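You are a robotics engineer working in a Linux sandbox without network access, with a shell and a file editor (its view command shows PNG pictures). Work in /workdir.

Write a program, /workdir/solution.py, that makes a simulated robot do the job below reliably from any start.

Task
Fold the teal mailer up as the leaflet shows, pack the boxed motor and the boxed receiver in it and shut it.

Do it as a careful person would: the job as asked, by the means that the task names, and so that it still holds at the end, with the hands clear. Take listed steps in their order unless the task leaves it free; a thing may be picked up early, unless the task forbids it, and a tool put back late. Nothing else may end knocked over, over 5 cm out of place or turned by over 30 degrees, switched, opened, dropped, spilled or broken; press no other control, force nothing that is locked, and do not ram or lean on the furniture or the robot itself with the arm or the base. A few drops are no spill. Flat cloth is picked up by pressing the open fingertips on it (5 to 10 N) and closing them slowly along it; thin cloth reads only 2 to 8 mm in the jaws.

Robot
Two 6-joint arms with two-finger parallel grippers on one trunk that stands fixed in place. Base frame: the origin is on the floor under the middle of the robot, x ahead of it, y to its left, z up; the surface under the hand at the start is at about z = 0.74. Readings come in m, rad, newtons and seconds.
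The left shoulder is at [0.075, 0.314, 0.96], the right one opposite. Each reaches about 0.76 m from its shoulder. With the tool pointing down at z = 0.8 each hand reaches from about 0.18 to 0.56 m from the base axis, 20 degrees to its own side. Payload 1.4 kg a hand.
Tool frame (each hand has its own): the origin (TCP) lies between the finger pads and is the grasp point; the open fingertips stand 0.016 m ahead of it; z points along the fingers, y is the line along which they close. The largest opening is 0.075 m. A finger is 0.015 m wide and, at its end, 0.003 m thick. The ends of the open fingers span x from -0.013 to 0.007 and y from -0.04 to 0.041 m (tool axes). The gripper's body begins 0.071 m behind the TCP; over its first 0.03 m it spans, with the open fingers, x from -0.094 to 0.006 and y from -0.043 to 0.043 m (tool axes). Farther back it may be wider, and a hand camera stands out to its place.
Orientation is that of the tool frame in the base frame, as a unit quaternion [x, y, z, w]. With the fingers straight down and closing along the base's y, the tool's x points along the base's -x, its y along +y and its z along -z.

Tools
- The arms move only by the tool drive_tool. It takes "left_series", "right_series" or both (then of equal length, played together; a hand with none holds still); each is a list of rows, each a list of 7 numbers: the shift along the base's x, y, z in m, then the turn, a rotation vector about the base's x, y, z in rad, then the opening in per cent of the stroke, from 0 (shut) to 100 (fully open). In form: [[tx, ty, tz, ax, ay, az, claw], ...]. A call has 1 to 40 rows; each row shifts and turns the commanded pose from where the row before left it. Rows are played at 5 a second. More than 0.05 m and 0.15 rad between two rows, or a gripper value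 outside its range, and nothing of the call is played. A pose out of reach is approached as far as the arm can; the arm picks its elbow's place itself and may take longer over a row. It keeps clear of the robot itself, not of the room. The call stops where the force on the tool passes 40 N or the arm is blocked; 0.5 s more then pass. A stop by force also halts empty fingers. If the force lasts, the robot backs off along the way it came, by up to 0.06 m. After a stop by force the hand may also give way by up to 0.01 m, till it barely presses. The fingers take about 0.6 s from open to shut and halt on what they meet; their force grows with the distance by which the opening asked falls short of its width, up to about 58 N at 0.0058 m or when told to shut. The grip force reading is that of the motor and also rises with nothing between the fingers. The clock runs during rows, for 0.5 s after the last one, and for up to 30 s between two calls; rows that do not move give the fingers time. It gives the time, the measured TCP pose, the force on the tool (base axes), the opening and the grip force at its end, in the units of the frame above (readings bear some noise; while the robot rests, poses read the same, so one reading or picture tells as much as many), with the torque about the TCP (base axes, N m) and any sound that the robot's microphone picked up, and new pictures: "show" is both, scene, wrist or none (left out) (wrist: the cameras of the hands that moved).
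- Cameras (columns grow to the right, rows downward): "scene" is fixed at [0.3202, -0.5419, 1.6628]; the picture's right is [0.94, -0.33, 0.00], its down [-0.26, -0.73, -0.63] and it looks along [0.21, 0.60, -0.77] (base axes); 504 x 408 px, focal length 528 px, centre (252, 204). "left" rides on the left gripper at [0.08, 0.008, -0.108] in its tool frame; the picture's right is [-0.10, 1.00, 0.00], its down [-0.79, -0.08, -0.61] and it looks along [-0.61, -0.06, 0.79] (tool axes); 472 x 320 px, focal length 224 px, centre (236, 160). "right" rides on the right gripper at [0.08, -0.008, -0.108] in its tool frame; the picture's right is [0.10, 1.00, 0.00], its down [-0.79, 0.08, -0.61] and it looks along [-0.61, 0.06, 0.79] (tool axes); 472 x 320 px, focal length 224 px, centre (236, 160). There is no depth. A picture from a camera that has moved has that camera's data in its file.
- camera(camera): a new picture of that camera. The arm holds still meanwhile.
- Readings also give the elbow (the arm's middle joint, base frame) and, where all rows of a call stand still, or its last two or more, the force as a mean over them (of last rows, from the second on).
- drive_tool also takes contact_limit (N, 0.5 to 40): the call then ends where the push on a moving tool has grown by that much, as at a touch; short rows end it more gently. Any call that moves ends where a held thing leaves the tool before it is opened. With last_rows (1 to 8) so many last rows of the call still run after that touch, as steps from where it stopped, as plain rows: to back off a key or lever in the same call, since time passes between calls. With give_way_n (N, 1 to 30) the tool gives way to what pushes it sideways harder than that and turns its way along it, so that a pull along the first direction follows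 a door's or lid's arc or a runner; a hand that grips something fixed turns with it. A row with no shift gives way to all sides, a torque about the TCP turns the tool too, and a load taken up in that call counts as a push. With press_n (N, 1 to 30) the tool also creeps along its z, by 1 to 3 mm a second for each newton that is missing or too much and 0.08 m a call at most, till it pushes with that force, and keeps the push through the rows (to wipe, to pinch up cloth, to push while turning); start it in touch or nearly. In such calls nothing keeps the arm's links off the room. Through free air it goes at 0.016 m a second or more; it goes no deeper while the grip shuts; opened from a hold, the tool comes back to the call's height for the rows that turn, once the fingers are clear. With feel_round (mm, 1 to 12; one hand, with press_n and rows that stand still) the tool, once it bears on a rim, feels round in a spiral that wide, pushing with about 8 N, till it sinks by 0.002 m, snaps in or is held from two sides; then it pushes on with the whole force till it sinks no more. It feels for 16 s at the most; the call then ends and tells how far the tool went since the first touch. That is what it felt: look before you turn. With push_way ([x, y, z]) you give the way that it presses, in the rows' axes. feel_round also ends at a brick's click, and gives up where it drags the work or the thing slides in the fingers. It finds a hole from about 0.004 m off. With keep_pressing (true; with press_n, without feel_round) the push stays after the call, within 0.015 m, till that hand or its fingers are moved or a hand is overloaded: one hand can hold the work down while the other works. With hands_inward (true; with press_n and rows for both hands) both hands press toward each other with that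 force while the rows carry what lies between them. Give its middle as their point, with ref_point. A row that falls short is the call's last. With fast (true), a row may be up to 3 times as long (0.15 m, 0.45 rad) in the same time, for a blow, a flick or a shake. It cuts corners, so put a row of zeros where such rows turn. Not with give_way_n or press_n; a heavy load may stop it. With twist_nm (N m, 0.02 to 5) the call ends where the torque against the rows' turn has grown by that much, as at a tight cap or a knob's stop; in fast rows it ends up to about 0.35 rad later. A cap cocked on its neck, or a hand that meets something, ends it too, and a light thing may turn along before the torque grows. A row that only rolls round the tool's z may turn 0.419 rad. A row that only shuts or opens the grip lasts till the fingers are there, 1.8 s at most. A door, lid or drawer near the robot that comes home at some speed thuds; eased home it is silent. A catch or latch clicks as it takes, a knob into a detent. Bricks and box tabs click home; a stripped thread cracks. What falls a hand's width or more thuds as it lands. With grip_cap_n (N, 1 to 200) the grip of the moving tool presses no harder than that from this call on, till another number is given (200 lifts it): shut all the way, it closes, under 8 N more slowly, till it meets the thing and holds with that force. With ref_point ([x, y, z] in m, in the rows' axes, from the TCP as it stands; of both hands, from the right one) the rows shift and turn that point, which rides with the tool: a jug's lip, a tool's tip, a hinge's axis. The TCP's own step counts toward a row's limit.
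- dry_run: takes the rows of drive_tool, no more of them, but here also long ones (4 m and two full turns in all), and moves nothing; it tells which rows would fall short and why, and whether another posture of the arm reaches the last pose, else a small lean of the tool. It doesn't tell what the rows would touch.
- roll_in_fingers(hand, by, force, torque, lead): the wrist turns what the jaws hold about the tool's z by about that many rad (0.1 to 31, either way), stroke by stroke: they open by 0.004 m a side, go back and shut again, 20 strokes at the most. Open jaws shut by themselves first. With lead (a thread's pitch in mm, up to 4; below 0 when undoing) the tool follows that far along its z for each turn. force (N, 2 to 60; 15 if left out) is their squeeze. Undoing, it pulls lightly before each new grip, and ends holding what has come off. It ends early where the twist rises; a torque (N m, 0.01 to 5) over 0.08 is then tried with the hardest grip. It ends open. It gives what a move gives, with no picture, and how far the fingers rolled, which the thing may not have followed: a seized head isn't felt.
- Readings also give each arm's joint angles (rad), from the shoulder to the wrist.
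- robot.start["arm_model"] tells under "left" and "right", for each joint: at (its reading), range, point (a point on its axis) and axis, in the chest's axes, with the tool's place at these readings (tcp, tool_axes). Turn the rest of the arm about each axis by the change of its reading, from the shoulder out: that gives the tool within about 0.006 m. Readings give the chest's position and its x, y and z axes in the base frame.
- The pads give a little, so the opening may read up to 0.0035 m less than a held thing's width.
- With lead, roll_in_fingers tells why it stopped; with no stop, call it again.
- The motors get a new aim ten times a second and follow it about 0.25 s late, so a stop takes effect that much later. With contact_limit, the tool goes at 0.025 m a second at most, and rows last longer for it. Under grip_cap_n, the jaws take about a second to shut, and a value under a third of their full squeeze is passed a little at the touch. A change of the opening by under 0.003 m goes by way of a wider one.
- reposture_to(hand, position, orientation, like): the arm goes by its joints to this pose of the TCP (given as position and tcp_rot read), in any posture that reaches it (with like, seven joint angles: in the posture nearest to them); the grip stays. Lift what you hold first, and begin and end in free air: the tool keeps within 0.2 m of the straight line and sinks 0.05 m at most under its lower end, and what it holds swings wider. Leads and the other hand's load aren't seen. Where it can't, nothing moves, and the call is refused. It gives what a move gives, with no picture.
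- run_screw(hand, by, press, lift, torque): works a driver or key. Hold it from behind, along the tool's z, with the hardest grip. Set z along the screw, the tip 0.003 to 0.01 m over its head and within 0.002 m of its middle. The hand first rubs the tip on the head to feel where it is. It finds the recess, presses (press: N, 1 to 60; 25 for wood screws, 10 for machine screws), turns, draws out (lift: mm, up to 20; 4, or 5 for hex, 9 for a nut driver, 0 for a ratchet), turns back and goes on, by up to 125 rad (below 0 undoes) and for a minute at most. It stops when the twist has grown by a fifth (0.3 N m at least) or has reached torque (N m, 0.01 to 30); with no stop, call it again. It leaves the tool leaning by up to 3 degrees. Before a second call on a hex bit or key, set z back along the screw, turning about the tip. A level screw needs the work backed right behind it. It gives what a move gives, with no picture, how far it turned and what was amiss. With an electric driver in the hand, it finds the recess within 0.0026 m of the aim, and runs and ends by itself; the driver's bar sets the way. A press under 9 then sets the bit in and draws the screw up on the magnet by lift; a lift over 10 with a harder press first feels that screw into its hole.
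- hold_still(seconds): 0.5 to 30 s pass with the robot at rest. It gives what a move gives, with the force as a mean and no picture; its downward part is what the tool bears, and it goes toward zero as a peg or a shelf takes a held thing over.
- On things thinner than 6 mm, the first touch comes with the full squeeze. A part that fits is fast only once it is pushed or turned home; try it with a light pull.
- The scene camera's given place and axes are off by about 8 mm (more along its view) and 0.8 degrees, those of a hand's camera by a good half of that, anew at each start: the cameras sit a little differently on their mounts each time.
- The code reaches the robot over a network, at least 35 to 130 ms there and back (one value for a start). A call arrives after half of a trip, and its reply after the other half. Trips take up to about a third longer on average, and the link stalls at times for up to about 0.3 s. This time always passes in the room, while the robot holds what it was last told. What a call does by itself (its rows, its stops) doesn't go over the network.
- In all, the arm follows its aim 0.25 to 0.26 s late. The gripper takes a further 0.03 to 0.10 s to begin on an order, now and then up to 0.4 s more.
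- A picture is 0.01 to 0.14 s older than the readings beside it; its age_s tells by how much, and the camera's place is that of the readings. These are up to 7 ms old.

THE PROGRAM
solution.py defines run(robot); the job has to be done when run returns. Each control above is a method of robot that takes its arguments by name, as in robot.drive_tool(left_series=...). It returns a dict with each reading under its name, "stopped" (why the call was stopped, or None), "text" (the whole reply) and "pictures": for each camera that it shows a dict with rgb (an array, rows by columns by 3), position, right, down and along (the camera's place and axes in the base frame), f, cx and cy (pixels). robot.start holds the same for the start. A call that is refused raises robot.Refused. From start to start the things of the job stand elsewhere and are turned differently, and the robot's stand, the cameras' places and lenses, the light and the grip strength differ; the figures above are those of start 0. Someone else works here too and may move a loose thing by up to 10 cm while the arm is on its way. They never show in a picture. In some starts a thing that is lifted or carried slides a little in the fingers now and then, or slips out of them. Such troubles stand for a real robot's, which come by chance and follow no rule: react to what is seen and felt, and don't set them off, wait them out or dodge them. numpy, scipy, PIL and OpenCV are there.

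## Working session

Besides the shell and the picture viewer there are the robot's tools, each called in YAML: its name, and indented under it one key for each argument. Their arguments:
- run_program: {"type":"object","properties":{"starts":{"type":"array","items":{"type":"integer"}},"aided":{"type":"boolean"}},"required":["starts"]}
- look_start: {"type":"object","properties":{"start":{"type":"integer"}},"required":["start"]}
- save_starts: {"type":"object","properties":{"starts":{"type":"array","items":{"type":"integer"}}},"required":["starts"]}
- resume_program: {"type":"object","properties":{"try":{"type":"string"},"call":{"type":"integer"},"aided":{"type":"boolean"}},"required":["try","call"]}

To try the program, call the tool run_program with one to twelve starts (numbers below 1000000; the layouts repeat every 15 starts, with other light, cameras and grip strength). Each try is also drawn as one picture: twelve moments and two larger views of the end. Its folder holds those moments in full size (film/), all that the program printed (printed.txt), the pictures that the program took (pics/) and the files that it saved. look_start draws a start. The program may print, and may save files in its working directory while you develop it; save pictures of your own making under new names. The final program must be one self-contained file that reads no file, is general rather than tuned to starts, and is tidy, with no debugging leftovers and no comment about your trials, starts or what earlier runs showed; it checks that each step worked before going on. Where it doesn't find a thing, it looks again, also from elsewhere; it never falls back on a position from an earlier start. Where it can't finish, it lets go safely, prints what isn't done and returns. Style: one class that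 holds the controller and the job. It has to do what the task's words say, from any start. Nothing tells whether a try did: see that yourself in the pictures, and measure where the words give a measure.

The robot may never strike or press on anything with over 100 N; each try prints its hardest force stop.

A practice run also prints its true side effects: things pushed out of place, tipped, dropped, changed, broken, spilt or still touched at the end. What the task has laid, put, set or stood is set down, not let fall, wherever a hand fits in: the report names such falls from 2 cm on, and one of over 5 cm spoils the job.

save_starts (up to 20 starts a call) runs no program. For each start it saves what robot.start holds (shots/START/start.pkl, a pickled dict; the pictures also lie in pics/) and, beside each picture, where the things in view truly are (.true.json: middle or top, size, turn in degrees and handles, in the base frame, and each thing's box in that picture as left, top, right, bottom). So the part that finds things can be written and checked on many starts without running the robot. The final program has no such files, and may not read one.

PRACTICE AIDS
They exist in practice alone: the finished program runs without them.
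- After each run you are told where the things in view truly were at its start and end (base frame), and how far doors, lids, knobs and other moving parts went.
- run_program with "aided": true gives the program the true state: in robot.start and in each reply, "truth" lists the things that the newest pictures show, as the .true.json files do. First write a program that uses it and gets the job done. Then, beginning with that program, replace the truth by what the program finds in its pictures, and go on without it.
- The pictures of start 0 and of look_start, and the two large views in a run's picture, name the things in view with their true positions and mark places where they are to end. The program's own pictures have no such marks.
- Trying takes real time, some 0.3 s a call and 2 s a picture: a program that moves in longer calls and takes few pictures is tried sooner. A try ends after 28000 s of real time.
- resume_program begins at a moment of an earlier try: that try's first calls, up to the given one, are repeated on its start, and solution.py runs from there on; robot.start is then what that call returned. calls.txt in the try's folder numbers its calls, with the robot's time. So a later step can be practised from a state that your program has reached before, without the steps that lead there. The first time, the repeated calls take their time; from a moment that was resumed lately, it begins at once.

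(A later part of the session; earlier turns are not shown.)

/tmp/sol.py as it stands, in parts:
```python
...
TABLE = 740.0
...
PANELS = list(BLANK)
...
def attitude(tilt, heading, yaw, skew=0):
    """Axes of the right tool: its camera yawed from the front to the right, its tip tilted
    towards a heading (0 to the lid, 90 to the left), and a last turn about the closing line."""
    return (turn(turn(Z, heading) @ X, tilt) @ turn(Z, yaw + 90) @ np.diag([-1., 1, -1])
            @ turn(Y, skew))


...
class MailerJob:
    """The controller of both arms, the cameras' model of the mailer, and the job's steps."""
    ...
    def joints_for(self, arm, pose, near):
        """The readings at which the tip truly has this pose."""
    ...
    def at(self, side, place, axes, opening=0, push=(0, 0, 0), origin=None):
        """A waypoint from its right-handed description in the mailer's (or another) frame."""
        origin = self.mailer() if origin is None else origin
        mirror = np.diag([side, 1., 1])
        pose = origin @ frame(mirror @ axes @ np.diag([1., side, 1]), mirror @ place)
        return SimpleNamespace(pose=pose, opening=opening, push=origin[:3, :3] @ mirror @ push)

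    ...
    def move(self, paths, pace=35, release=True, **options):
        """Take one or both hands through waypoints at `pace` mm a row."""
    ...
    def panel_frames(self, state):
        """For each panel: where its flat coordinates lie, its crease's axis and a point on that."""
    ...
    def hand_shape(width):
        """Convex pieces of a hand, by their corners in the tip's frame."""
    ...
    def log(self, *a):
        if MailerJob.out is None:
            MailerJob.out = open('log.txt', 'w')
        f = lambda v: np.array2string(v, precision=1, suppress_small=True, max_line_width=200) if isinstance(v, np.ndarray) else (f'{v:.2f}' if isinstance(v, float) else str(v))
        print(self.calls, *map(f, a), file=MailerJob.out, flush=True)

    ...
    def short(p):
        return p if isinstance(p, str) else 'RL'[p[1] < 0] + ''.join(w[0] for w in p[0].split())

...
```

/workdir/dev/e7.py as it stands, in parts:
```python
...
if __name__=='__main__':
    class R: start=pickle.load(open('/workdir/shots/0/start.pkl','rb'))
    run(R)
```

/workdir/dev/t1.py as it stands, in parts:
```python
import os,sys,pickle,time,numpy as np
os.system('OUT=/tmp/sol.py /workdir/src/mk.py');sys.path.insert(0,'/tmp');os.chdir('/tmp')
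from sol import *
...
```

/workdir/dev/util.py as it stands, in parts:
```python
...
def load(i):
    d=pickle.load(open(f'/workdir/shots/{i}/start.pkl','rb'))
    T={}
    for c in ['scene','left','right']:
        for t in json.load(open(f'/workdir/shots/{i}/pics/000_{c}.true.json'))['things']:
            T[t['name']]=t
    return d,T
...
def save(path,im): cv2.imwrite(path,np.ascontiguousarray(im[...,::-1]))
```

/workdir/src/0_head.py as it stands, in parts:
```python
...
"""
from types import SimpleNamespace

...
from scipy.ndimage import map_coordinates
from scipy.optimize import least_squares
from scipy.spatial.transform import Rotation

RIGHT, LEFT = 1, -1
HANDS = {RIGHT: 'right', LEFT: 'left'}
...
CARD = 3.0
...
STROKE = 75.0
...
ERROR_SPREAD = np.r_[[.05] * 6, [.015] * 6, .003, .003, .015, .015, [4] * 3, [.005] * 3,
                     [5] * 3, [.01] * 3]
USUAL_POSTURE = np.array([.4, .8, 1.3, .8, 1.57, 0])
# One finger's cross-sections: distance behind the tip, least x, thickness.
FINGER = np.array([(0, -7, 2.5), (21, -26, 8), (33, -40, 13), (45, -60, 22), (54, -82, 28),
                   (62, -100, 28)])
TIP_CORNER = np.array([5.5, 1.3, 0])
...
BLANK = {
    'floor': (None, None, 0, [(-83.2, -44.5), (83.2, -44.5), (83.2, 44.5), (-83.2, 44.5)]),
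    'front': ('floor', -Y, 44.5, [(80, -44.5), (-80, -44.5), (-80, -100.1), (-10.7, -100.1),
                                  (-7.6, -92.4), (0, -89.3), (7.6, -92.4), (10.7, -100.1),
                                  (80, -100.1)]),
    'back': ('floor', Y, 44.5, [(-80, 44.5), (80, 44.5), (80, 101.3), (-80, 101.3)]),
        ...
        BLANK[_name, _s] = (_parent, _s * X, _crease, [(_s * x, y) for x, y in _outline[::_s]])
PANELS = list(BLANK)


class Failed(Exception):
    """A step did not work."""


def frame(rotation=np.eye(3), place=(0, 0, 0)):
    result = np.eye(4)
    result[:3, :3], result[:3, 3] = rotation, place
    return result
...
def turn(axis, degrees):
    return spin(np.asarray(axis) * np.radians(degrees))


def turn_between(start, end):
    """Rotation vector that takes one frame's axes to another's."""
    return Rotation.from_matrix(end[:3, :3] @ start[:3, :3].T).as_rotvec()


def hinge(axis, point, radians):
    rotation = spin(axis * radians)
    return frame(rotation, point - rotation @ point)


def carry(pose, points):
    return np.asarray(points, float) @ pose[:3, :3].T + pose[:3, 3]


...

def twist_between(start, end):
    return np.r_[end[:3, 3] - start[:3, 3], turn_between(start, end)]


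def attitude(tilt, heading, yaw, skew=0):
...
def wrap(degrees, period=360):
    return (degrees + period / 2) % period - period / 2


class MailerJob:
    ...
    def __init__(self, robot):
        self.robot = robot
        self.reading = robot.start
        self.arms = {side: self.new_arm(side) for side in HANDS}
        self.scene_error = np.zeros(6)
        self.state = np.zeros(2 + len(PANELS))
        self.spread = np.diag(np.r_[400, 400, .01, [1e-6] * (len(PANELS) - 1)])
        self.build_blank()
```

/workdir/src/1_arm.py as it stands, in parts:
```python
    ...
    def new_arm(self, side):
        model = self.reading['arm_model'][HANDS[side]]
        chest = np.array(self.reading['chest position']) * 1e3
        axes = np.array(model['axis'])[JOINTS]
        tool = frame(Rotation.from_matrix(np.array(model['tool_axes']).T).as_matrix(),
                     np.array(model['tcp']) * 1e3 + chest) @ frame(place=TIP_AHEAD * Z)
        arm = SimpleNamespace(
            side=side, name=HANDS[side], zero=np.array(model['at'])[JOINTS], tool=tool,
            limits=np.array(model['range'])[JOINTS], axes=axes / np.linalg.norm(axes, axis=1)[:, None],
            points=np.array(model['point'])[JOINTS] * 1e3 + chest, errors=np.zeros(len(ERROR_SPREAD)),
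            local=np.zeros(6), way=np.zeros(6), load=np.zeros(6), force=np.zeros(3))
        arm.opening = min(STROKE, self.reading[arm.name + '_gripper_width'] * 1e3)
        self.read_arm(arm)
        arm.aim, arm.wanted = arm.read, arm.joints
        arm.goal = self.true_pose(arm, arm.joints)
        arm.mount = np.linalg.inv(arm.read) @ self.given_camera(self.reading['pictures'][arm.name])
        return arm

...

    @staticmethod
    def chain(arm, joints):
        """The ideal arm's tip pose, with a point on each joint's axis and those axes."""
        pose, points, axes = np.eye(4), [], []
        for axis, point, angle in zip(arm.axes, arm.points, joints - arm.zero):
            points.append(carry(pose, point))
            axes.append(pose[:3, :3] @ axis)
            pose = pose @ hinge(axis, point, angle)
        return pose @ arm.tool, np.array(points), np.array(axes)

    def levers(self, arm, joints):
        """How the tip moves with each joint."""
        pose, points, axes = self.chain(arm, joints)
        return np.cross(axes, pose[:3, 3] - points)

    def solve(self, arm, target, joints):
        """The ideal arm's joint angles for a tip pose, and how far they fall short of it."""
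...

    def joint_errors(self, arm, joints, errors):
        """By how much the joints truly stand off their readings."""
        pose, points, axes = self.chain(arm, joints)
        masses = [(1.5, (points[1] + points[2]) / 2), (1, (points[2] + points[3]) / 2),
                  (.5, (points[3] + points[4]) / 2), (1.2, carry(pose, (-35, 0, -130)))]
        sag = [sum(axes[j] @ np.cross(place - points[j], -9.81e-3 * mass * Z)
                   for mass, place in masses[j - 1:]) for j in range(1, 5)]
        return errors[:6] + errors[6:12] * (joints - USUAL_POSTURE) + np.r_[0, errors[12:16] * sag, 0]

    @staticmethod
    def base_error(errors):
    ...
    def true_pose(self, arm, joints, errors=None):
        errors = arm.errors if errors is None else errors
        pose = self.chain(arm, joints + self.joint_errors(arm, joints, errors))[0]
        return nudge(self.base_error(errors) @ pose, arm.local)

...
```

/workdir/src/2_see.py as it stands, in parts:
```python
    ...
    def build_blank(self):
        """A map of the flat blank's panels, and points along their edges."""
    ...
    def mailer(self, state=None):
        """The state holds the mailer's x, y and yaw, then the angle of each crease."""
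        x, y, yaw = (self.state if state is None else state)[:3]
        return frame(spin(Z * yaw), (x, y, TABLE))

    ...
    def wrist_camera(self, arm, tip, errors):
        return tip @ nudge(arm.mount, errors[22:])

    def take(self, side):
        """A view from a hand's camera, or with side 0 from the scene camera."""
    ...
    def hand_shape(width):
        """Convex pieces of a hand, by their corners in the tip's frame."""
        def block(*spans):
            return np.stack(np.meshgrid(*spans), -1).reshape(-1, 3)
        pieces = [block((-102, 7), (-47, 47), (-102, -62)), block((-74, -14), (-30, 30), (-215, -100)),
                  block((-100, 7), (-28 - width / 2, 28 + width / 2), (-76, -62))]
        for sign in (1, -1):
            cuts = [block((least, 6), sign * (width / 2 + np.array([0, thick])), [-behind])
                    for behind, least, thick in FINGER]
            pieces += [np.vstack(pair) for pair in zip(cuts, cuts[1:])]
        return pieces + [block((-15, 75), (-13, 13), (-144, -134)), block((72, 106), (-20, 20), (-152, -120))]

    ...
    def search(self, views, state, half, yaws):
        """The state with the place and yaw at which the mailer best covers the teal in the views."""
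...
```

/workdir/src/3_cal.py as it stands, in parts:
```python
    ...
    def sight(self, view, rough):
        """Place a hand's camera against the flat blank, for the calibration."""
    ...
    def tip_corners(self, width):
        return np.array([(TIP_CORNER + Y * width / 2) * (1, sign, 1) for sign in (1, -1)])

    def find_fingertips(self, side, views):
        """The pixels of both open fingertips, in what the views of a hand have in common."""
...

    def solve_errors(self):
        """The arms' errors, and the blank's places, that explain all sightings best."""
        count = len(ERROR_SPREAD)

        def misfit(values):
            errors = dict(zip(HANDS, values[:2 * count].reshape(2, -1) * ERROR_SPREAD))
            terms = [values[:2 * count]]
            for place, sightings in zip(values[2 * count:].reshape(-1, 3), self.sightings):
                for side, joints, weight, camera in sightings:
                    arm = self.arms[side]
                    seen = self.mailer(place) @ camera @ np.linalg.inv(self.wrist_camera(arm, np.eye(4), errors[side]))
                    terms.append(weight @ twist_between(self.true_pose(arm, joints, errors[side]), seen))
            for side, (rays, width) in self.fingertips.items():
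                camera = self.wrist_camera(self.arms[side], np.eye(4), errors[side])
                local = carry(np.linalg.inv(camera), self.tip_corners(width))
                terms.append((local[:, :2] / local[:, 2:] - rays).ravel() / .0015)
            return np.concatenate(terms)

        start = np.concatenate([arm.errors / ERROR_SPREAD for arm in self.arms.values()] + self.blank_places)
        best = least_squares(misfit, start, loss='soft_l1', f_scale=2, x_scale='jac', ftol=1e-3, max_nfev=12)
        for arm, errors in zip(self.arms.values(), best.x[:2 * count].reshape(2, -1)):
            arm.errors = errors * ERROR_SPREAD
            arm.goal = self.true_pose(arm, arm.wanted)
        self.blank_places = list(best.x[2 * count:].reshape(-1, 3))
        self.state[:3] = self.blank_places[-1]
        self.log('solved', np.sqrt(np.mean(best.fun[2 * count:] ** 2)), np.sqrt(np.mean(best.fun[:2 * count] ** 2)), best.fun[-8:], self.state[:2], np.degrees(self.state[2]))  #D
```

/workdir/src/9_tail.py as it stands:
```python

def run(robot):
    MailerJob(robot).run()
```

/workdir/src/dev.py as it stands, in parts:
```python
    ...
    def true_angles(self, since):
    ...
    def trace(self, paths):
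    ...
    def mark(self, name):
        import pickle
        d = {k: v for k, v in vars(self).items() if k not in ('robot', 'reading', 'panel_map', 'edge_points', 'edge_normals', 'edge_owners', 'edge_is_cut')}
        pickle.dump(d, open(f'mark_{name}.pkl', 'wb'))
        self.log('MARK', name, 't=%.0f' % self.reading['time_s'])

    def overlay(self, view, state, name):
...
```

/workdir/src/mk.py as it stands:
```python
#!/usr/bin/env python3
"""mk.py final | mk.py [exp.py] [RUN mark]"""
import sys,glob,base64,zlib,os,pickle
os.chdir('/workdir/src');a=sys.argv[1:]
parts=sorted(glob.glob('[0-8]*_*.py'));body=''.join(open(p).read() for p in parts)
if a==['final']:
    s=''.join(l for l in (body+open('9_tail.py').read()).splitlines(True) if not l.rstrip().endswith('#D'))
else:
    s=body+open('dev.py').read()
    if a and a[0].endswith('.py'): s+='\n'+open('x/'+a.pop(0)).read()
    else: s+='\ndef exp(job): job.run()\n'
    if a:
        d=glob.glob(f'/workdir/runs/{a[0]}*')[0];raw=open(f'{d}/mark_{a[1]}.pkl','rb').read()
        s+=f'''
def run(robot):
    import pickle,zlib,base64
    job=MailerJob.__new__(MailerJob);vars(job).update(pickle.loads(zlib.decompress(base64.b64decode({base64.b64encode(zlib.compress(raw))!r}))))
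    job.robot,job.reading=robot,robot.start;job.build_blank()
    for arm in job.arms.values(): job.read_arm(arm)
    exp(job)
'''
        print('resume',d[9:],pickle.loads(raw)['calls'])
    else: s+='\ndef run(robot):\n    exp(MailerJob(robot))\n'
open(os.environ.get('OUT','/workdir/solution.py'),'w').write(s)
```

View /workdir/pics/a.png

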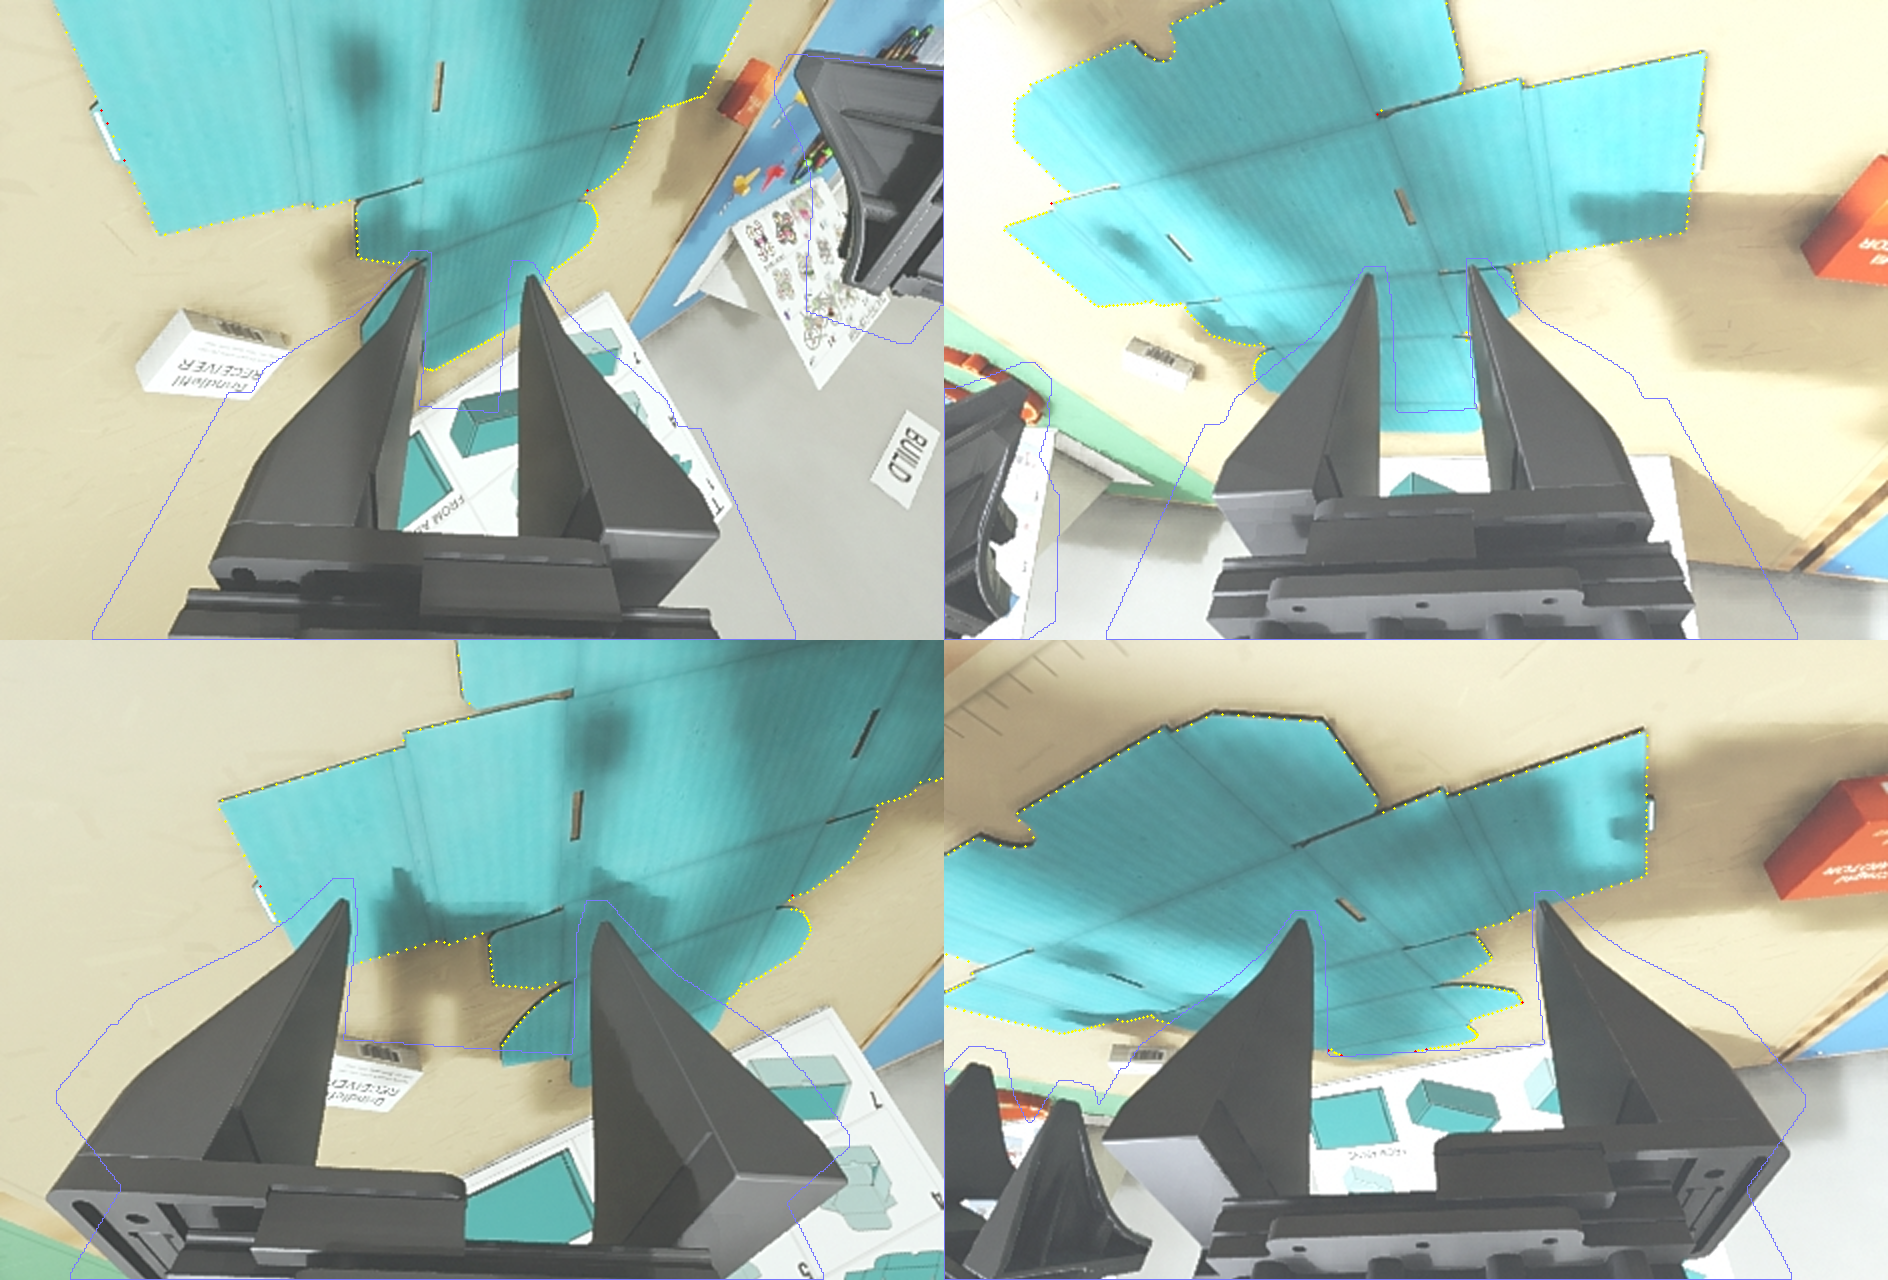

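```bash
cd /workdir/src; cat > /workdir/dev/ed.py <<'E'
import re
def sub(path,old,new):
    s=open(path).read();assert s.count(old)==1,(path,old,s.count(old));open(path,'w').write(s.replace(old,new))
def fn(path,name,new):
    "replace a def (method or function) by name"
    s=open(path).read()
    m=re.search(r'^( *)(@staticmethod\n *)?def '+name+r'\(',s,re.M);assert m,name
    ind=m.group(1);e=re.compile(r'\n\n+(?= {0,%d}\S)'%len(ind)).search(s,m.end())
    end=e.start()+1 if e else len(s.rstrip('\n'))+1
    open(path,'w').write(s[:m.start()]+new.strip('\n')+'\n'+s[end:] if new.strip() else s[:m.start()]+s[end:].lstrip('\n'))
E
export PYTHONPATH=/workdir/dev; python3 - <<'E'
from ed import *
fn('0_head.py','turn_between','''
def turn_between(start, end):
    """Rotation vector that takes one frame's axes to another's."""
    r = end[:3, :3] @ start[:3, :3].T
    half = np.array([r[2, 1] - r[1, 2], r[0, 2] - r[2, 0], r[1, 0] - r[0, 1]]) / 2
    sine = np.sqrt(half @ half) + 1e-12
    return half * np.arctan2(sine, (r.trace() - 1) / 2) / sine


def cross(a, b):
    return a[..., [1, 2, 0]] * b[..., [2, 0, 1]] - a[..., [2, 0, 1]] * b[..., [1, 2, 0]]
''')
fn('0_head.py','twist_between','''
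def twist_between(start, end):
    return np.concatenate([end[:3, 3] - start[:3, 3], turn_between(start, end)])
''')
sub('0_head.py','from scipy.optimize import least_squares\n','')
sub('0_head.py','(62, -100, 28)','(63, -100, 28)')
sub('0_head.py','        self.build_blank()\n','        self.sightings, self.blank_places, self.fingertips = [], [], {}\n        self.build_blank()\n')
fn('1_arm.py','chain','''
    @staticmethod
    def chain(arm, joints):
        """The ideal arm's tip pose, with a point on each joint's axis and those axes."""
        angles = (joints - arm.zero)[:, None, None]
        links = np.eye(4) + np.sin(angles) * arm.screws + (1 - np.cos(angles)) * (arm.screws @ arm.screws)
        for index in range(1, 6):
            links[index] = links[index - 1] @ links[index]
        points = (links[:, :3, :3] @ arm.points[..., None])[..., 0] + links[:, :3, 3]
        return links[5] @ arm.tool, points, (links[:, :3, :3] @ arm.axes[..., None])[..., 0]
''')
sub('1_arm.py',"        arm.opening = min(","""        arm.screws = np.array([(hinge(axis, point, np.pi / 2) - hinge(axis, point, -np.pi / 2)) / 2
                               for axis, point in zip(arm.axes, arm.points)])
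        arm.opening = min(""")
fn('1_arm.py','joint_errors','''
    def joint_errors(self, arm, joints, errors):
        """By how much the joints truly stand off their readings."""
        pose, points, axes = self.chain(arm, joints)
        middles = np.vstack([(points[1:4] + points[2:5]) / 2, carry(pose, (-35, 0, -130))])
        levers = np.einsum('jk,jki->ji', LINK_WEIGHTS, middles - points[1:5, None])
        result = errors[:6] + errors[6:12] * (joints - USUAL_POSTURE)
        result[1:5] += errors[12:16] * cross(levers, axes[1:5])[:, 2]
        return result
''')
sub('0_head.py',"USUAL_POSTURE =","LINK_WEIGHTS = np.triu(np.tile([1.5, 1, .5, 1.2], (4, 1))) * 9.81e-3\nUSUAL_POSTURE =")
for f in('1_arm.py','2_see.py'):
    s=open(f).read();open(f,'w').write(s.replace('np.cross(','cross('))
fn('3_cal.py','solve_errors','''
    def solve_errors(self):
        """The arms' errors, and the blank's places, that explain all sightings best."""
        def sighting(side, joints, weight, camera, values):
            arm, errors = self.arms[side], values[:count]
            seen = self.mailer(values[count:]) @ camera @ np.linalg.inv(self.wrist_camera(arm, np.eye(4), errors))
            return weight @ twist_between(self.true_pose(arm, joints, errors), seen)

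        def fingertips(side, rays, width, errors):
            camera = self.wrist_camera(self.arms[side], np.eye(4), errors)
            local = carry(np.linalg.inv(camera), self.tip_corners(width))
            return (local[:, :2] / local[:, 2:] - rays).ravel() / .0015

        count = len(ERROR_SPREAD)
        own = {RIGHT: np.arange(count), LEFT: count + np.arange(count)}
        terms = [(partial(fingertips, side, *seen), own[side]) for side, seen in self.fingertips.items() if seen]
        for place, sightings in enumerate(self.sightings):
            terms += [(partial(sighting, *seen), np.r_[own[seen[0]], 2 * count + 3 * place + np.arange(3)])
                      for seen in sightings]
        values = np.concatenate([self.arms[RIGHT].errors, self.arms[LEFT].errors] + self.blank_places)
        mean = np.r_[np.zeros(2 * count), values[2 * count:]]
        spread = np.r_[ERROR_SPREAD, ERROR_SPREAD, [30, 30, .1] * len(self.sightings)]
        for tolerance in (1e3, 30, 6, 6):
            matrix, vector = np.eye(len(values)), (mean - values) / spread
            allm = []  #D
            for term, used in terms:
                misfit = term(values[used])
                slopes = np.array([term(values[used] + step) - misfit for step in np.diag(spread[used] * 1e-3)]) * 1e3
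                weight = 1 / (1 + misfit @ misfit / tolerance ** 2)
                matrix[np.ix_(used, used)] += weight * slopes @ slopes.T
                vector[used] -= weight * slopes @ misfit
                allm.append(np.linalg.norm(misfit))  #D
            values = values + spread * np.linalg.solve(matrix, vector)
        for side, arm in self.arms.items():
            arm.errors = values[own[side]]
            arm.goal = self.true_pose(arm, arm.wanted)
        self.blank_places = list(values[2 * count:].reshape(-1, 3))
        self.state[:3] = self.blank_places[-1]
        self.log('solved', np.percentile(allm, [50, 90, 100]), np.sqrt(np.mean((values / spread)[:2 * count] ** 2)), self.state[:2], np.degrees(self.state[2]))  #D
''')
sub('0_head.py','from types','from functools import partial\nfrom types')
sub('2_see.py',"""[block((-102, 7), (-47, 47), (-102, -62)), block((-74, -14), (-30, 30), (-215, -100)),
                  block((-100, 7), (-28 - width / 2, 28 + width / 2), (-76, -62))]""","""[block((-102, 7), (-47, 47), (-102, -76)), block((-74, -14), (-30, 30), (-215, -100)),
                  block((-100, 7), (-28 - width / 2, 28 + width / 2), (-80, -72))]""")
sub('0_head.py','(63, -100, 28)','(63, -100, 28), (72, -100, 28)')
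E
cd /workdir/dev; python3 t1.py 11 3 5 | grep -v sight
```

```text
Traceback (most recent call last):
  File "/workdir/dev/t1.py", line 3, in <module>
    from sol import *
  File "/tmp/sol.py", line 10, in <module>
    import cv2
ModuleNotFoundError: No module named 'cv2'
```

```bash
echo $PYTHONPATH; cd /workdir/dev; python3 t1.py 11 3 5 | grep -v sight; cp /workdir/dev/ed.py /workdir/src/ed.py
```

```text
[472.         -36.           4.71238898] [ 0.485      -0.05       -1.53588974] 0.36839723587036133
3 solved [0.1 0.1 0.1] 0.23 [486.3 -51.3] 274.42
0.168076753616333
5 solved [0.5 0.6 0.6] 0.37 [486.  -40.2] 274.32
0.3361663818359375
11 solved [1.4 3.3 3.8] 0.49 [486.5 -35.4] 273.86
0.7835042476654053
30 tips 1 [302.5 140.2 170.9 129. ]
31 tips -1 [299.  128.2 177.8 139.2]
31 solved [1.8 3.3 4.1] 0.63 [486.3 -35.4] 273.50
2.419804334640503
[ 0.6 -0.3  0.4 -1.3 -0.   1.3 -0.6 -0.4 -0.6 -0.6 -0.6 -0.3  0.   0.4
  0.1  0.  -0.2  0.1  0.5 -0.5 -0.8 -0.  -0.9  0.1  2.4 -0.3 -1.  -0.2]
[-0.8  0.1  0.2  0.7 -0.2  0.3 -1.  -0.  -0.6 -0.3 -0.2 -0.4 -0.3  0.3
  1.   0.2  0.2 -0.1 -1.   0.9 -0.8  0.   0.   0.   0.2  0.3 -0.2  0.7]
[464.         -40.           4.60766923] [ 0.45151998 -0.0335368  -1.67004101] 0.3724851608276367
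3 solved [0. 0. 0.] 0.06 [445.8 -31. ] 264.49
0.07513236999511719
5 solved [0.4 0.4 0.4] 0.26 [442.2 -32.6] 263.94
0.23797130584716797
11 solved [1.5 2.  2.7] 0.47 [441.8 -35.7] 263.83
0.6906702518463135
30 tips 1 [305.  136.2 188.2 124.5]
31 tips -1 [298.7 127.  173.1 139.2]
31 solved [1.7 2.6 3.2] 0.61 [440.4 -34.6] 264.28
2.3074393272399902
[ 0.4 -0.2  0.1  0.7  1.3  0.9 -0.7 -0.  -0.3 -0.4 -0.1 -0.3 -0.1  0.5
  0.3  0.1 -0.1  0.4 -0.5  0.  -0.3 -0.2 -0.  -1.6 -1.   1.2  0.  -0.7]
[-0.1 -0.1  0.4  0.4 -0.1  0.4 -1.6 -0.5 -0.7 -0.2 -0.5 -0.2 -0.1  0.3
  0.8  0.2  0.1 -0.4 -0.1  0.6 -1.2  0.1 -0.3  0.   1.   0.2 -0.7  1.3]
[376.          48.           4.92182849] [ 0.38691885  0.04377427 -1.38095466] 0.3651602268218994
3 solved [0.1 0.1 0.1] 0.16 [394.6  44.6] 280.87
0.08484005928039551
5 solved [0.3 0.4 0.4] 0.28 [398.5  43.1] 281.10
0.25466227531433105
11 solved [0.7 0.9 0.9] 0.38 [395.1  45.1] 280.80
0.7130560874938965
30 tips 1 [294.5 131.2 175.1 122.2]
31 tips -1 [297.5 122.8 169.1 133.5]
31 solved [1.3 2.3 3.4] 0.53 [395.5  41.1] 280.35
2.3903322219848633
[-0.4 -0.1  0.4 -0.9 -0.5  0.5 -0.3  0.  -0.8 -0.6 -0.2 -0.2 -0.3  0.3
  0.3 -0.2  0.1  0.2 -0.4 -0.7 -0.9 -0.1 -0.2  0.1 -0.8 -0.  -0.6  0.9]
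[ 0.1 -0.4  0.3 -1.4 -0.3 -0.4 -0.6  0.1 -0.1 -0.1 -0.6 -0.3  0.3  0.5
  0.3 -0.3 -0.1 -0.2  0.3  0.6 -1.2  0.1 -1.3 -0.1  1.1 -0.5 -0.2 -0.5]
```

```bash
cd /workdir/dev; cat > des.py <<'E'
import os,sys,pickle,time,numpy as np
os.system('OUT=/tmp/sol.py /workdir/src/mk.py');sys.path.insert(0,'/tmp');os.chdir('/tmp')
from sol import *
from scipy.spatial import cKDTree,ConvexHull
np.set_printoptions(precision=1,suppress=True,linewidth=170)
MailerJob.out=open('/dev/null','w')
class R0: start=pickle.load(open('/workdir/shots/0/start.pkl','rb'))
job=MailerJob(R0());job.state[:3]=[400,0,-np.pi/2]
_c={}
def cloud(w):
    if w not in _c:
        P=[]
        for piece in job.hand_shape(w):
            for t in piece[ConvexHull(piece).simplices].astype(float):
                n=int(max(np.linalg.norm(t[0]-t[1]),np.linalg.norm(t[0]-t[2]),np.linalg.norm(t[1]-t[2]))/5)+1
                P+=[t[0]+(t[1]-t[0])*i/n+(t[2]-t[0])*j/n for i in range(n+1) for j in range(n+1-i)]
        _c[w]=np.unique(np.round(np.array(P)/2.5),axis=0)*2.5
    return _c[w]
DT=[cv2.distanceTransform(np.uint8(job.panel_map!=i+1),cv2.DIST_L2,5)/2 for i in range(len(PANELS))]
def setang(**k):
    job.state[3:]=0;job_set(**k)
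def job_set(**k):
    for p in PANELS[1:]:
        n=job.short(p)
        for key in (n[1:] if not isinstance(p,str) else None,n):
            if key in k: job.state[2+PANELS.index(p)]=np.radians(k[key])
def clear(wp,skip=12):
    c=cloud(wp.opening);P=carry(wp.pose,c[c[:,2]<-skip]);out={'table':P[:,2].min()-TABLE}
    for i,f in enumerate(job.panel_frames(job.state)[0]):
        L=carry(np.linalg.inv(f),P);cell=np.clip((L[:,:2]+(210,110))*2,0,(839,719));ex=np.linalg.norm(cell/2-(210,110)-L[:,:2],axis=1);cell=cell.astype(int)
        out[job.short(PANELS[i])]=(np.hypot(DT[i][cell[:,1],cell[:,0]]+ex,L[:,2]-1.5)-1.5).min()
    return out
def reach(side,mk,xs=(330,410)):
    "least joint margin (rad) and its joint, per mailer x"
    res=[];x0=job.state[0]
    for x in xs:
        job.state[0]=x;arm=job.arms[side];q,m=job.solve(arm,mk().pose,USUAL_POSTURE)
        lim=arm.limits.copy();lim[2]=[.25,2.7];mg=np.minimum(q-lim[:,0],lim[:,1]-q);res.append((mg.min() if m<1 else -m/100,int(mg.argmin())+1 if m<1 else 0))
    job.state[0]=x0;return res
def check(tag,side,place,axes,opening=0,skip=12,show=8,xs=(330,410)):
    mk=lambda:job.at(side,place,axes,opening);c=clear(mk(),skip)
    print(tag,np.array(place,float),' '.join(f'{m:+.2f}(J{j})' for m,j in reach(side,mk,xs)),{k:round(v) for k,v in c.items() if v<show})
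def on(panel,x,y,z=0):
    return carry(np.linalg.inv(job.mailer())@job.panel_frames(job.state)[0][PANELS.index(panel)],(x,y,z))
E
cat > d1.py <<'E'
from des import *
for t in (50,60,70):
  for h in (90,110):
    for a in (0,30,60,90):
        setang(back=a,Rbe=115-t);check(f't{t} h{h} a{a}',1,on('back',68,80,-4),attitude(t,h,h-90))
setang()
for t in (35,50): check('wing',1,(119,152,0),attitude(t,90,0),30);check('wing',1,(119,152,0),attitude(t,70,-20),30);check('side',1,(205,0,0),attitude(t,90,0),30);check('front',1,(40,-105,0),attitude(t,0,90),30)
E
python3 d1.py
```

```text
t50 h90 a0 [68. 80. -4.] +0.69(J5) +0.68(J5) {'table': 0, 'back': -1, 'lid': 5, 'Rbe': -1, 'Rw': 0}
t50 h90 a30 [68.  78.  14.5] +0.69(J5) +0.69(J5) {'back': -1, 'lid': 1, 'Rbe': -1, 'Rw': -1}
t50 h90 a60 [68.  67.  29.5] +0.70(J5) +0.69(J5) {'back': -1, 'lid': 5, 'Rbe': -1, 'Rw': -1}
t50 h90 a90 [68. 50. 37.] +0.70(J5) +0.69(J5) {'back': -1, 'lid': 5, 'Rbe': -1, 'Rw': -1}
t50 h110 a0 [68. 80. -4.] +0.67(J5) -0.13(J0) {'table': 0, 'back': -1, 'lid': 0, 'Rbe': -1, 'Rw': -1}
t50 h110 a30 [68.  78.  14.5] +0.67(J5) -0.11(J0) {'back': -1, 'lid': -1, 'tuck': -1, 'Rbe': -1, 'Rw': -1}
t50 h110 a60 [68.  67.  29.5] +0.67(J5) +0.22(J4) {'back': -1, 'lid': 3, 'Rbe': -1, 'Rw': -1}
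t50 h110 a90 [68. 50. 37.] +0.67(J5) +0.36(J4) {'back': 1, 'lid': 6, 'Rbe': 3, 'Rw': 4}
t60 h90 a0 [68. 80. -4.] +0.52(J5) +0.51(J5) {'table': -8, 'back': -1, 'lid': 5, 'Rbe': -1, 'Rw': -1}
t60 h90 a30 [68.  78.  14.5] +0.52(J5) +0.51(J5) {'back': -1, 'lid': 4, 'Rbe': -1, 'Rw': -1}
t60 h90 a60 [68.  67.  29.5] +0.52(J5) +0.51(J5) {'back': -1, 'lid': 7, 'Rbe': -1, 'Rw': -1}
t60 h90 a90 [68. 50. 37.] +0.52(J5) +0.51(J5) {'back': -1, 'lid': 8, 'Rbe': -1, 'Rw': -1}
t60 h110 a0 [68. 80. -4.] +0.50(J5) -0.25(J0) {'table': -8, 'back': -1, 'lid': 0, 'Rbe': -1, 'Rw': -1}
t60 h110 a30 [68.  78.  14.5] +0.50(J5) -0.22(J0) {'back': -1, 'lid': 0, 'tuck': 7, 'Rbe': -1, 'Rw': -1}
t60 h110 a60 [68.  67.  29.5] +0.50(J5) -0.12(J0) {'back': -1, 'lid': 6, 'Rbe': -1, 'Rw': -1}
t60 h110 a90 [68. 50. 37.] +0.50(J5) +0.21(J4) {'back': 2, 'Rbe': 3, 'Rw': 7}
t70 h90 a0 [68. 80. -4.] +0.34(J5) +0.34(J5) {'table': -23, 'back': 0, 'lid': 6, 'Rbe': -1, 'Rw': -1}
t70 h90 a30 [68.  78.  14.5] +0.35(J5) +0.34(J5) {'table': -4, 'back': -1, 'lid': 7, 'Rbe': -1, 'Rw': -1}
t70 h90 a60 [68.  67.  29.5] +0.35(J5) +0.34(J5) {'back': -1, 'Rbe': -1, 'Rw': -1}
t70 h90 a90 [68. 50. 37.] +0.35(J5) +0.34(J5) {'back': -1, 'Rbe': -1, 'Rw': 0}
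t70 h110 a0 [68. 80. -4.] +0.35(J5) -0.44(J0) {'table': -23, 'back': -1, 'lid': 0, 'Rbe': -1, 'Rw': -1}
t70 h110 a30 [68.  78.  14.5] +0.35(J5) -0.40(J0) {'table': -4, 'back': -1, 'lid': 3, 'Rbe': -1, 'Rw': -1}
t70 h110 a60 [68.  67.  29.5] +0.35(J5) -0.22(J0) {'back': -1, 'Rbe': -1, 'Rw': -1}
t70 h110 a90 [68. 50. 37.] +0.34(J5) -0.06(J0) {'back': 3, 'Rbe': 3}
wing [119. 152.   0.] +0.86(J4) -0.08(J0) {'table': -1}
wing [119. 152.   0.] +1.01(J5) +0.85(J3) {'table': -1}
side [205.   0.   0.] +0.54(J3) +0.93(J5) {'table': -1}
front [  40. -105.    0.] +0.46(J3) +0.53(J3) {'table': -1}
wing [119. 152.   0.] +0.67(J5) -0.11(J0) {'table': -8}
wing [119. 152.   0.] +0.77(J5) +0.76(J5) {'table': -8}
side [205.   0.   0.] +0.61(J3) +0.67(J5) {'table': -8}
front [  40. -105.    0.] +0.46(J3) +0.45(J3) {'table': -8}
```

```bash
cd /workdir/src; cat >> 3_cal.py <<'E'
    def square_frame(self, place):
        """A frame on the table that lies as the mailer's does when its lid is farthest from the robot."""
        return self.mailer(np.r_[place[:2], -np.pi / 2])

    def reachable(self, side, point):
        try:
            return self.joints_for(self.arms[side], point.pose, USUAL_POSTURE)[2] < 2.65
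        except Failed:
            return False

    def calibrate(self, viewpoints):
        """Look at the flat blank from several places and learn where hands and cameras truly are."""
        origin = self.square_frame(carry(self.mailer(), BLANK_MIDDLE))
        self.sightings.append([])
        self.blank_places.append(self.state[:3].copy())
        views = {side: [] for side in HANDS}
        for number, (place, angles) in enumerate(viewpoints):
            points = {side: self.at(side, place, attitude(*angles), STROKE, origin=origin) for side in HANDS}
            points = {side: [point] for side, point in points.items() if self.reachable(side, point)}
            if points:
                self.move(points)
            for side in points:
                views[side].append(self.take(side))
                self.sight(views[side][-1], rough=len(views[side]) < 3)
            if number < 2:
                self.solve_errors()
        for side in HANDS:
            if len(views[side]) > 2 and not self.fingertips.get(side):
                self.fingertips[side] = self.find_fingertips(side, views[side])
        self.solve_errors()
        if min(sum(seen[0] == side for seen in self.sightings[-1]) for side in HANDS) < 2:
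            raise Failed('the hand cameras did not find the blank')
        view = self.take(0)
        view.doubt = np.r_[[12] * 3, [.015] * 3]
        if self.fit([view], self.state, np.eye(len(self.state)) * 1e-10).share > .6:
            self.scene_error = self.scene_error + view.twist
        self.log('scene', self.scene_error[:3], self.scene_error[3:] * 1e3)  #D

E
cat >> 2_see.py <<'E'
    def look(self, *sides, shift=4):
        """Update the mailer's model from these cameras; it may have slid by `shift` mm."""
        since = self.calls  #D
        views = [self.take(side) for side in sides]
        spread = self.spread + np.diag(np.r_[shift, shift, shift / 150, [.01] * (len(PANELS) - 1)] ** 2)
        start = self.state.copy()
        true = self.true_angles(since)  #D
        self.save_look(views, spread, true)  #D
        for p, a in true.items(): start[2 + PANELS.index(p)] = np.radians(a)  #D
        self.state = start  #D
        fit = self.fit(views, self.state, spread, start)
        self.report(views, fit, true)  #D
        if fit.share > .6:
            self.state, self.spread = fit.state, fit.spread
            for view in views:
                if view.side:
                    self.arms[view.side].local = view.twist
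        for arm in self.arms.values():
            arm.goal = self.true_pose(arm, arm.wanted)

E
cat >> dev.py <<'E'
    def save_look(self, views, spread, true):
        import pickle
        vs = [dict(vars(v), rgb=np.uint8(v.rgb), teal=None, tint=None) for v in views]
        pickle.dump((vs, self.state.copy(), spread, true), open(f'look_{self.calls:03d}.pkl', 'wb'))

    def report(self, views, fit, true):
        d = (fit.state[:2] - self.state[:2])
        a = np.degrees(fit.state[3:]); sd = np.degrees(np.sqrt(np.diag(fit.spread)[3:]))
        txt = ' '.join(f"{self.short(p)}={v:.0f}" + (f"~{s:.0f}" if s > 2.5 else '') + (f"({true[p]:.0f})" if p in true else '') for p, v, s in zip(PANELS[1:], a, sd) if abs(v) > 2.5 or abs(true.get(p, 0)) > 1.5)
        self.log('LOOK', [v.side for v in views], '%.2f/%d' % (fit.share, fit.sought.sum()), fit.state[:2], '%.1f' % wrap(np.degrees(fit.state[2])), 'd', d, txt)
        for v in views:
            self.overlay(v, fit.state, f'v{self.calls:03d}_{HANDS.get(v.side, "scene")[0]}.jpg')

E
python3 - <<'E'
from ed import *
sub('0_head.py',"PANELS = list(BLANK)\n","""PANELS = list(BLANK)
BLANK_MIDDLE = np.array([0, 45., 0])

# Places over the blank's middle, and attitudes, from which the hand cameras are calibrated.
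FIRST_VIEWS = [((120, -90, 130), (20, 40, 25)), ((110, -60, 80), (15, 50, 0)), ((150, -50, 70), (45, 80, 5)),
               ((120, -120, 80), (35, 15, 55)), ((130, -40, 60), (25, 45, 30))]
CLOSE_VIEWS = [((100, -90, 90), (10, 40, 20)), ((170, -50, 45), (45, 90, 0)), ((120, -130, 50), (40, 5, 75)),
               ((90, 0, 60), (55, 85, 5)), ((90, -70, 45), (25, 20, -20)), ((110, -30, 130), (35, 50, 30)),
               ((200, -60, 60), (15, 60, 10))]
""")
E
cat > 4_lay.py <<'E'
    # ---- Laying things out ----

    def find_blank(self):
        origin = self.square_frame((300, 0))
        self.move({side: [self.at(side, (200, 0, 200), attitude(10, 30, 30), STROKE, origin=origin)] for side in HANDS})
        views = [self.take(side) for side in (0, RIGHT, LEFT)]
        self.state[:3] = 450, 0, 0
        self.state = self.search(views, self.state, 280, range(0, 360, 6))
        self.log('found', self.state[:2], np.degrees(self.state[2]))  #D

    def drag_blank(self, target):
        """Slide the flat blank under both hands' fingertips until it lies square at the target."""
        final = carry(self.square_frame(target), BLANK_MIDDLE)
        for _ in range(9):
            middle = carry(self.mailer(), BLANK_MIDDLE)
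            swing = wrap(-90 - np.degrees(self.state[2]))
            if abs(swing) < 3 and np.linalg.norm(final - middle) < 9:
                return
            swing = np.clip(swing, -60, 60)

            def stroke(side, share, height, push=(0, 0, 0)):
                place = turn(Z, side * swing * (share - .5)) @ (62, 0, height)
                return self.at(side, place, attitude(28, 65, 5), push=push,
                               origin=self.square_frame(middle + (final - middle) * share))

            def pressed(side, share, drag):
                point = stroke(side, share, CARD, (0, 0, -4))
                way = stroke(side, share + .01, CARD).pose[:3, 3] - point.pose[:3, 3]
                point.push = point.push + drag * way / (np.linalg.norm(way) + .01)
                return point

            self.move({side: [stroke(side, 0, 45), stroke(side, 0, 12)] for side in HANDS})
            self.move({side: [stroke(side, 0, CARD), pressed(side, 0, 0)] for side in HANDS}, 4)
            self.move({side: [pressed(side, share, 2.5) for share in np.linspace(0, 1, 9)] for side in HANDS}, 8)
            self.move({side: [stroke(side, 1, CARD), stroke(side, 1, 15)] for side in HANDS}, 6)
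            origin = self.square_frame(final)
            self.move({side: [self.at(side, (100, -70, 90), attitude(15, 40, 20), origin=origin)] for side in HANDS})
            self.state[2] += np.radians(swing)
            self.state[:2] += (final - carry(self.mailer(), BLANK_MIDDLE))[:2]
            self.look(RIGHT, LEFT, shift=15)
        raise Failed('the blank does not follow the fingertips')

E
cat > x/a.py <<'E'
def exp(j):
    j.find_blank();j.calibrate(FIRST_VIEWS);j.mark('cal1')
    j.drag_blank((400,0));j.calibrate(CLOSE_VIEWS);j.mark('cal2')
E
sed -i 's/^def fn/def fn/' ed.py; ./mk.py a.py
cat > /workdir/dev/v.py <<'E'
#!/usr/bin/env python3
# v.py RUN scale cols glob[:crop]...  (looks in the run folder and its pics)
import sys,glob
from PIL import Image,ImageDraw
d=sorted(glob.glob('/workdir/runs/'+sys.argv[1]+'*'))[0];sc=float(sys.argv[2]);c=int(sys.argv[3]);ims=[]
for n in sys.argv[4:]:
    n,*crop=n.split(':')
    for f in sorted(glob.glob(f'{d}/{n}*.jpg')) or sorted(glob.glob(f'{d}/pics/{n}*.png')) or sorted(glob.glob(f'{d}/{n}*.png')):
        im=Image.open(f).convert('RGB');k=2 if f.endswith('jpg') else 1
        if crop: im=im.crop([int(v)*k for v in crop[0].split(',')])
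        s=sc*472/im.width;im=im.resize((int(im.width*s),int(im.height*s)),Image.LANCZOS)
        ImageDraw.Draw(im).text((3,3),f.split('/')[-1][:-4],fill=(255,0,255));ims.append(im)
W=max(i.width for i in ims);rows=[ims[i:i+c] for i in range(0,len(ims),c)]
M=Image.new('RGB',(W*c,sum(max(i.height for i in r) for r in rows)));y=0
for r in rows:
    for k,i in enumerate(r): M.paste(i,(k*W,y))
    y+=max(i.height for i in r)
M.save('/workdir/pics/a.png')
E
chmod +x /workdir/dev/v.py
```

```text
(no output)
```

run_program:
  starts: [3]
  aided: true

```text
start 3: the program ran to its end; ended at 67 s after 56 calls; force stops 0; side effects: none; picture: runs/016_start3/film.png
truly, at the start (base frame, m): teal mailer middle [0.452, -0.034, 0.741], turned -96.0 degrees; boxed motor middle [0.39, 0.242, 0.75], turned 45.0 degrees; teal mailer inside top [0.456, -0.034, 0.743], turned -96.0 degrees; boxed receiver middle [0.404, -0.3, 0.748], turned 23.0 degrees; teal mailer right front ear middle [0.371, -0.125, 0.741], turned to -0.0 degrees (shut 90.0, open 0.0); teal mailer right inner wall middle [0.434, -0.208, 0.741], turned to -0.0 degrees (shut 90.0, open 0.0); teal mailer right wall top middle [0.437, -0.177, 0.741], turned to -0.0 degrees (shut 90.0, open 0.0); teal mailer right outer wall middle [0.441, -0.145, 0.741], turned to -0.0 degrees (shut 90.0, open 0.0); teal mailer left front ear middle [0.39, 0.072, 0.741], turned to -0.0 degrees (shut 90.0, open 0.0); teal mailer front wall middle [0.379, -0.026, 0.741], turned to 0.0 degrees (shut 90.0, open 0.0); teal mailer right back ear middle [0.513, -0.139, 0.741], turned to 0.0 degrees (shut 90.0, open 0.0); teal mailer left outer wall middle [0.462, 0.078, 0.741], turned to -0.0 degrees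 (shut 90.0, open 0.0); teal mailer left wall top middle [0.466, 0.11, 0.741], turned to -0.0 degrees (shut 90.0, open 0.0); teal mailer left inner wall middle [0.469, 0.14, 0.741], turned to -0.0 degrees (shut 90.0, open 0.0); teal mailer back wall middle [0.524, -0.041, 0.741], turned to -0.0 degrees (shut 90.0, open 0.0); teal mailer right lid wing middle [0.586, -0.14, 0.741], turned to 0.0 degrees (shut 90.0, open 0.0)
truly, at the end (base frame, m): teal mailer middle [0.413, 0.001, 0.742], turned -91.0 degrees; boxed motor middle [0.39, 0.242, 0.75], turned 45.0 degrees; teal mailer inside top [0.417, 0.001, 0.743], turned -91.0 degrees; boxed receiver middle [0.404, -0.3, 0.748], turned 23.0 degrees; teal mailer right inner wall middle [0.41, -0.174, 0.742], turned to -0.0 degrees (shut 90.0, open 0.0); teal mailer left inner wall middle [0.417, 0.176, 0.742], turned to -0.0 degrees (shut 90.0, open 0.0); teal mailer right wall top middle [0.41, -0.143, 0.742], turned to -0.0 degrees (shut 90.0, open 0.0); teal mailer left wall top middle [0.416, 0.145, 0.742], turned to -0.0 degrees (shut 90.0, open 0.0); teal mailer right outer wall middle [0.411, -0.111, 0.742], turned to 0.0 degrees (shut 90.0, open 0.0); teal mailer left outer wall middle [0.415, 0.113, 0.742], turned to 0.1 degrees (shut 90.0, open 0.0); teal mailer left front ear middle [0.344, 0.101, 0.742], turned to 0.0 degrees (shut 90.0, open 0.0); teal mailer right front ear middle [0.34, -0.097, 0.742], turned to 0.0 degrees (shut 90.0, open 0.0); teal mailer right back ear middle [0.483, -0.1, 0.742], turned to 0.1 degrees (shut 90.0, open 0.0); teal mailer left back ear middle [0.487, 0.098, 0.742], turned to 0.1 degrees (shut 90.0, open 0.0); teal mailer right lid wing middle [0.555, -0.094, 0.742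], turned to 0.0 degrees (shut 90.0, open 0.0); teal mailer left lid wing middle [0.559, 0.09, 0.742], turned to 0.0 degrees (shut 90.0, open 0.0)
truly, parts that move: teal mailer right front ear turns from 90 (shut) to 0 (open) degrees: -0 at the start, -0 to -0 on the way, 0 at the end; teal mailer right inner wall turns from 90 (shut) to 0 (open) degrees: -0 at the start, -0 to -0 on the way, -0 at the end; teal mailer right wall top turns from 90 (shut) to 0 (open) degrees: -0 at the start, -0 to -0 on the way, -0 at the end; teal mailer right outer wall turns from 90 (shut) to 0 (open) degrees: -0 at the start, -0 to -0 on the way, 0 at the end; teal mailer left front ear turns from 90 (shut) to 0 (open) degrees: -0 at the start, -0 to -0 on the way, 0 at the end; teal mailer front wall turns from 90 (shut) to 0 (open) degrees: 0 at the start, 0 to 0.2 on the way, 0.2 at the end; teal mailer right back ear turns from 90 (shut) to 0 (open) degrees: 0 at the start, 0 to 0.1 on the way, 0.1 at the end; teal mailer left outer wall turns from 90 (shut) to 0 (open) degrees: -0 at the start, -0 to 0.1 on the way, 0.1 at the end
```

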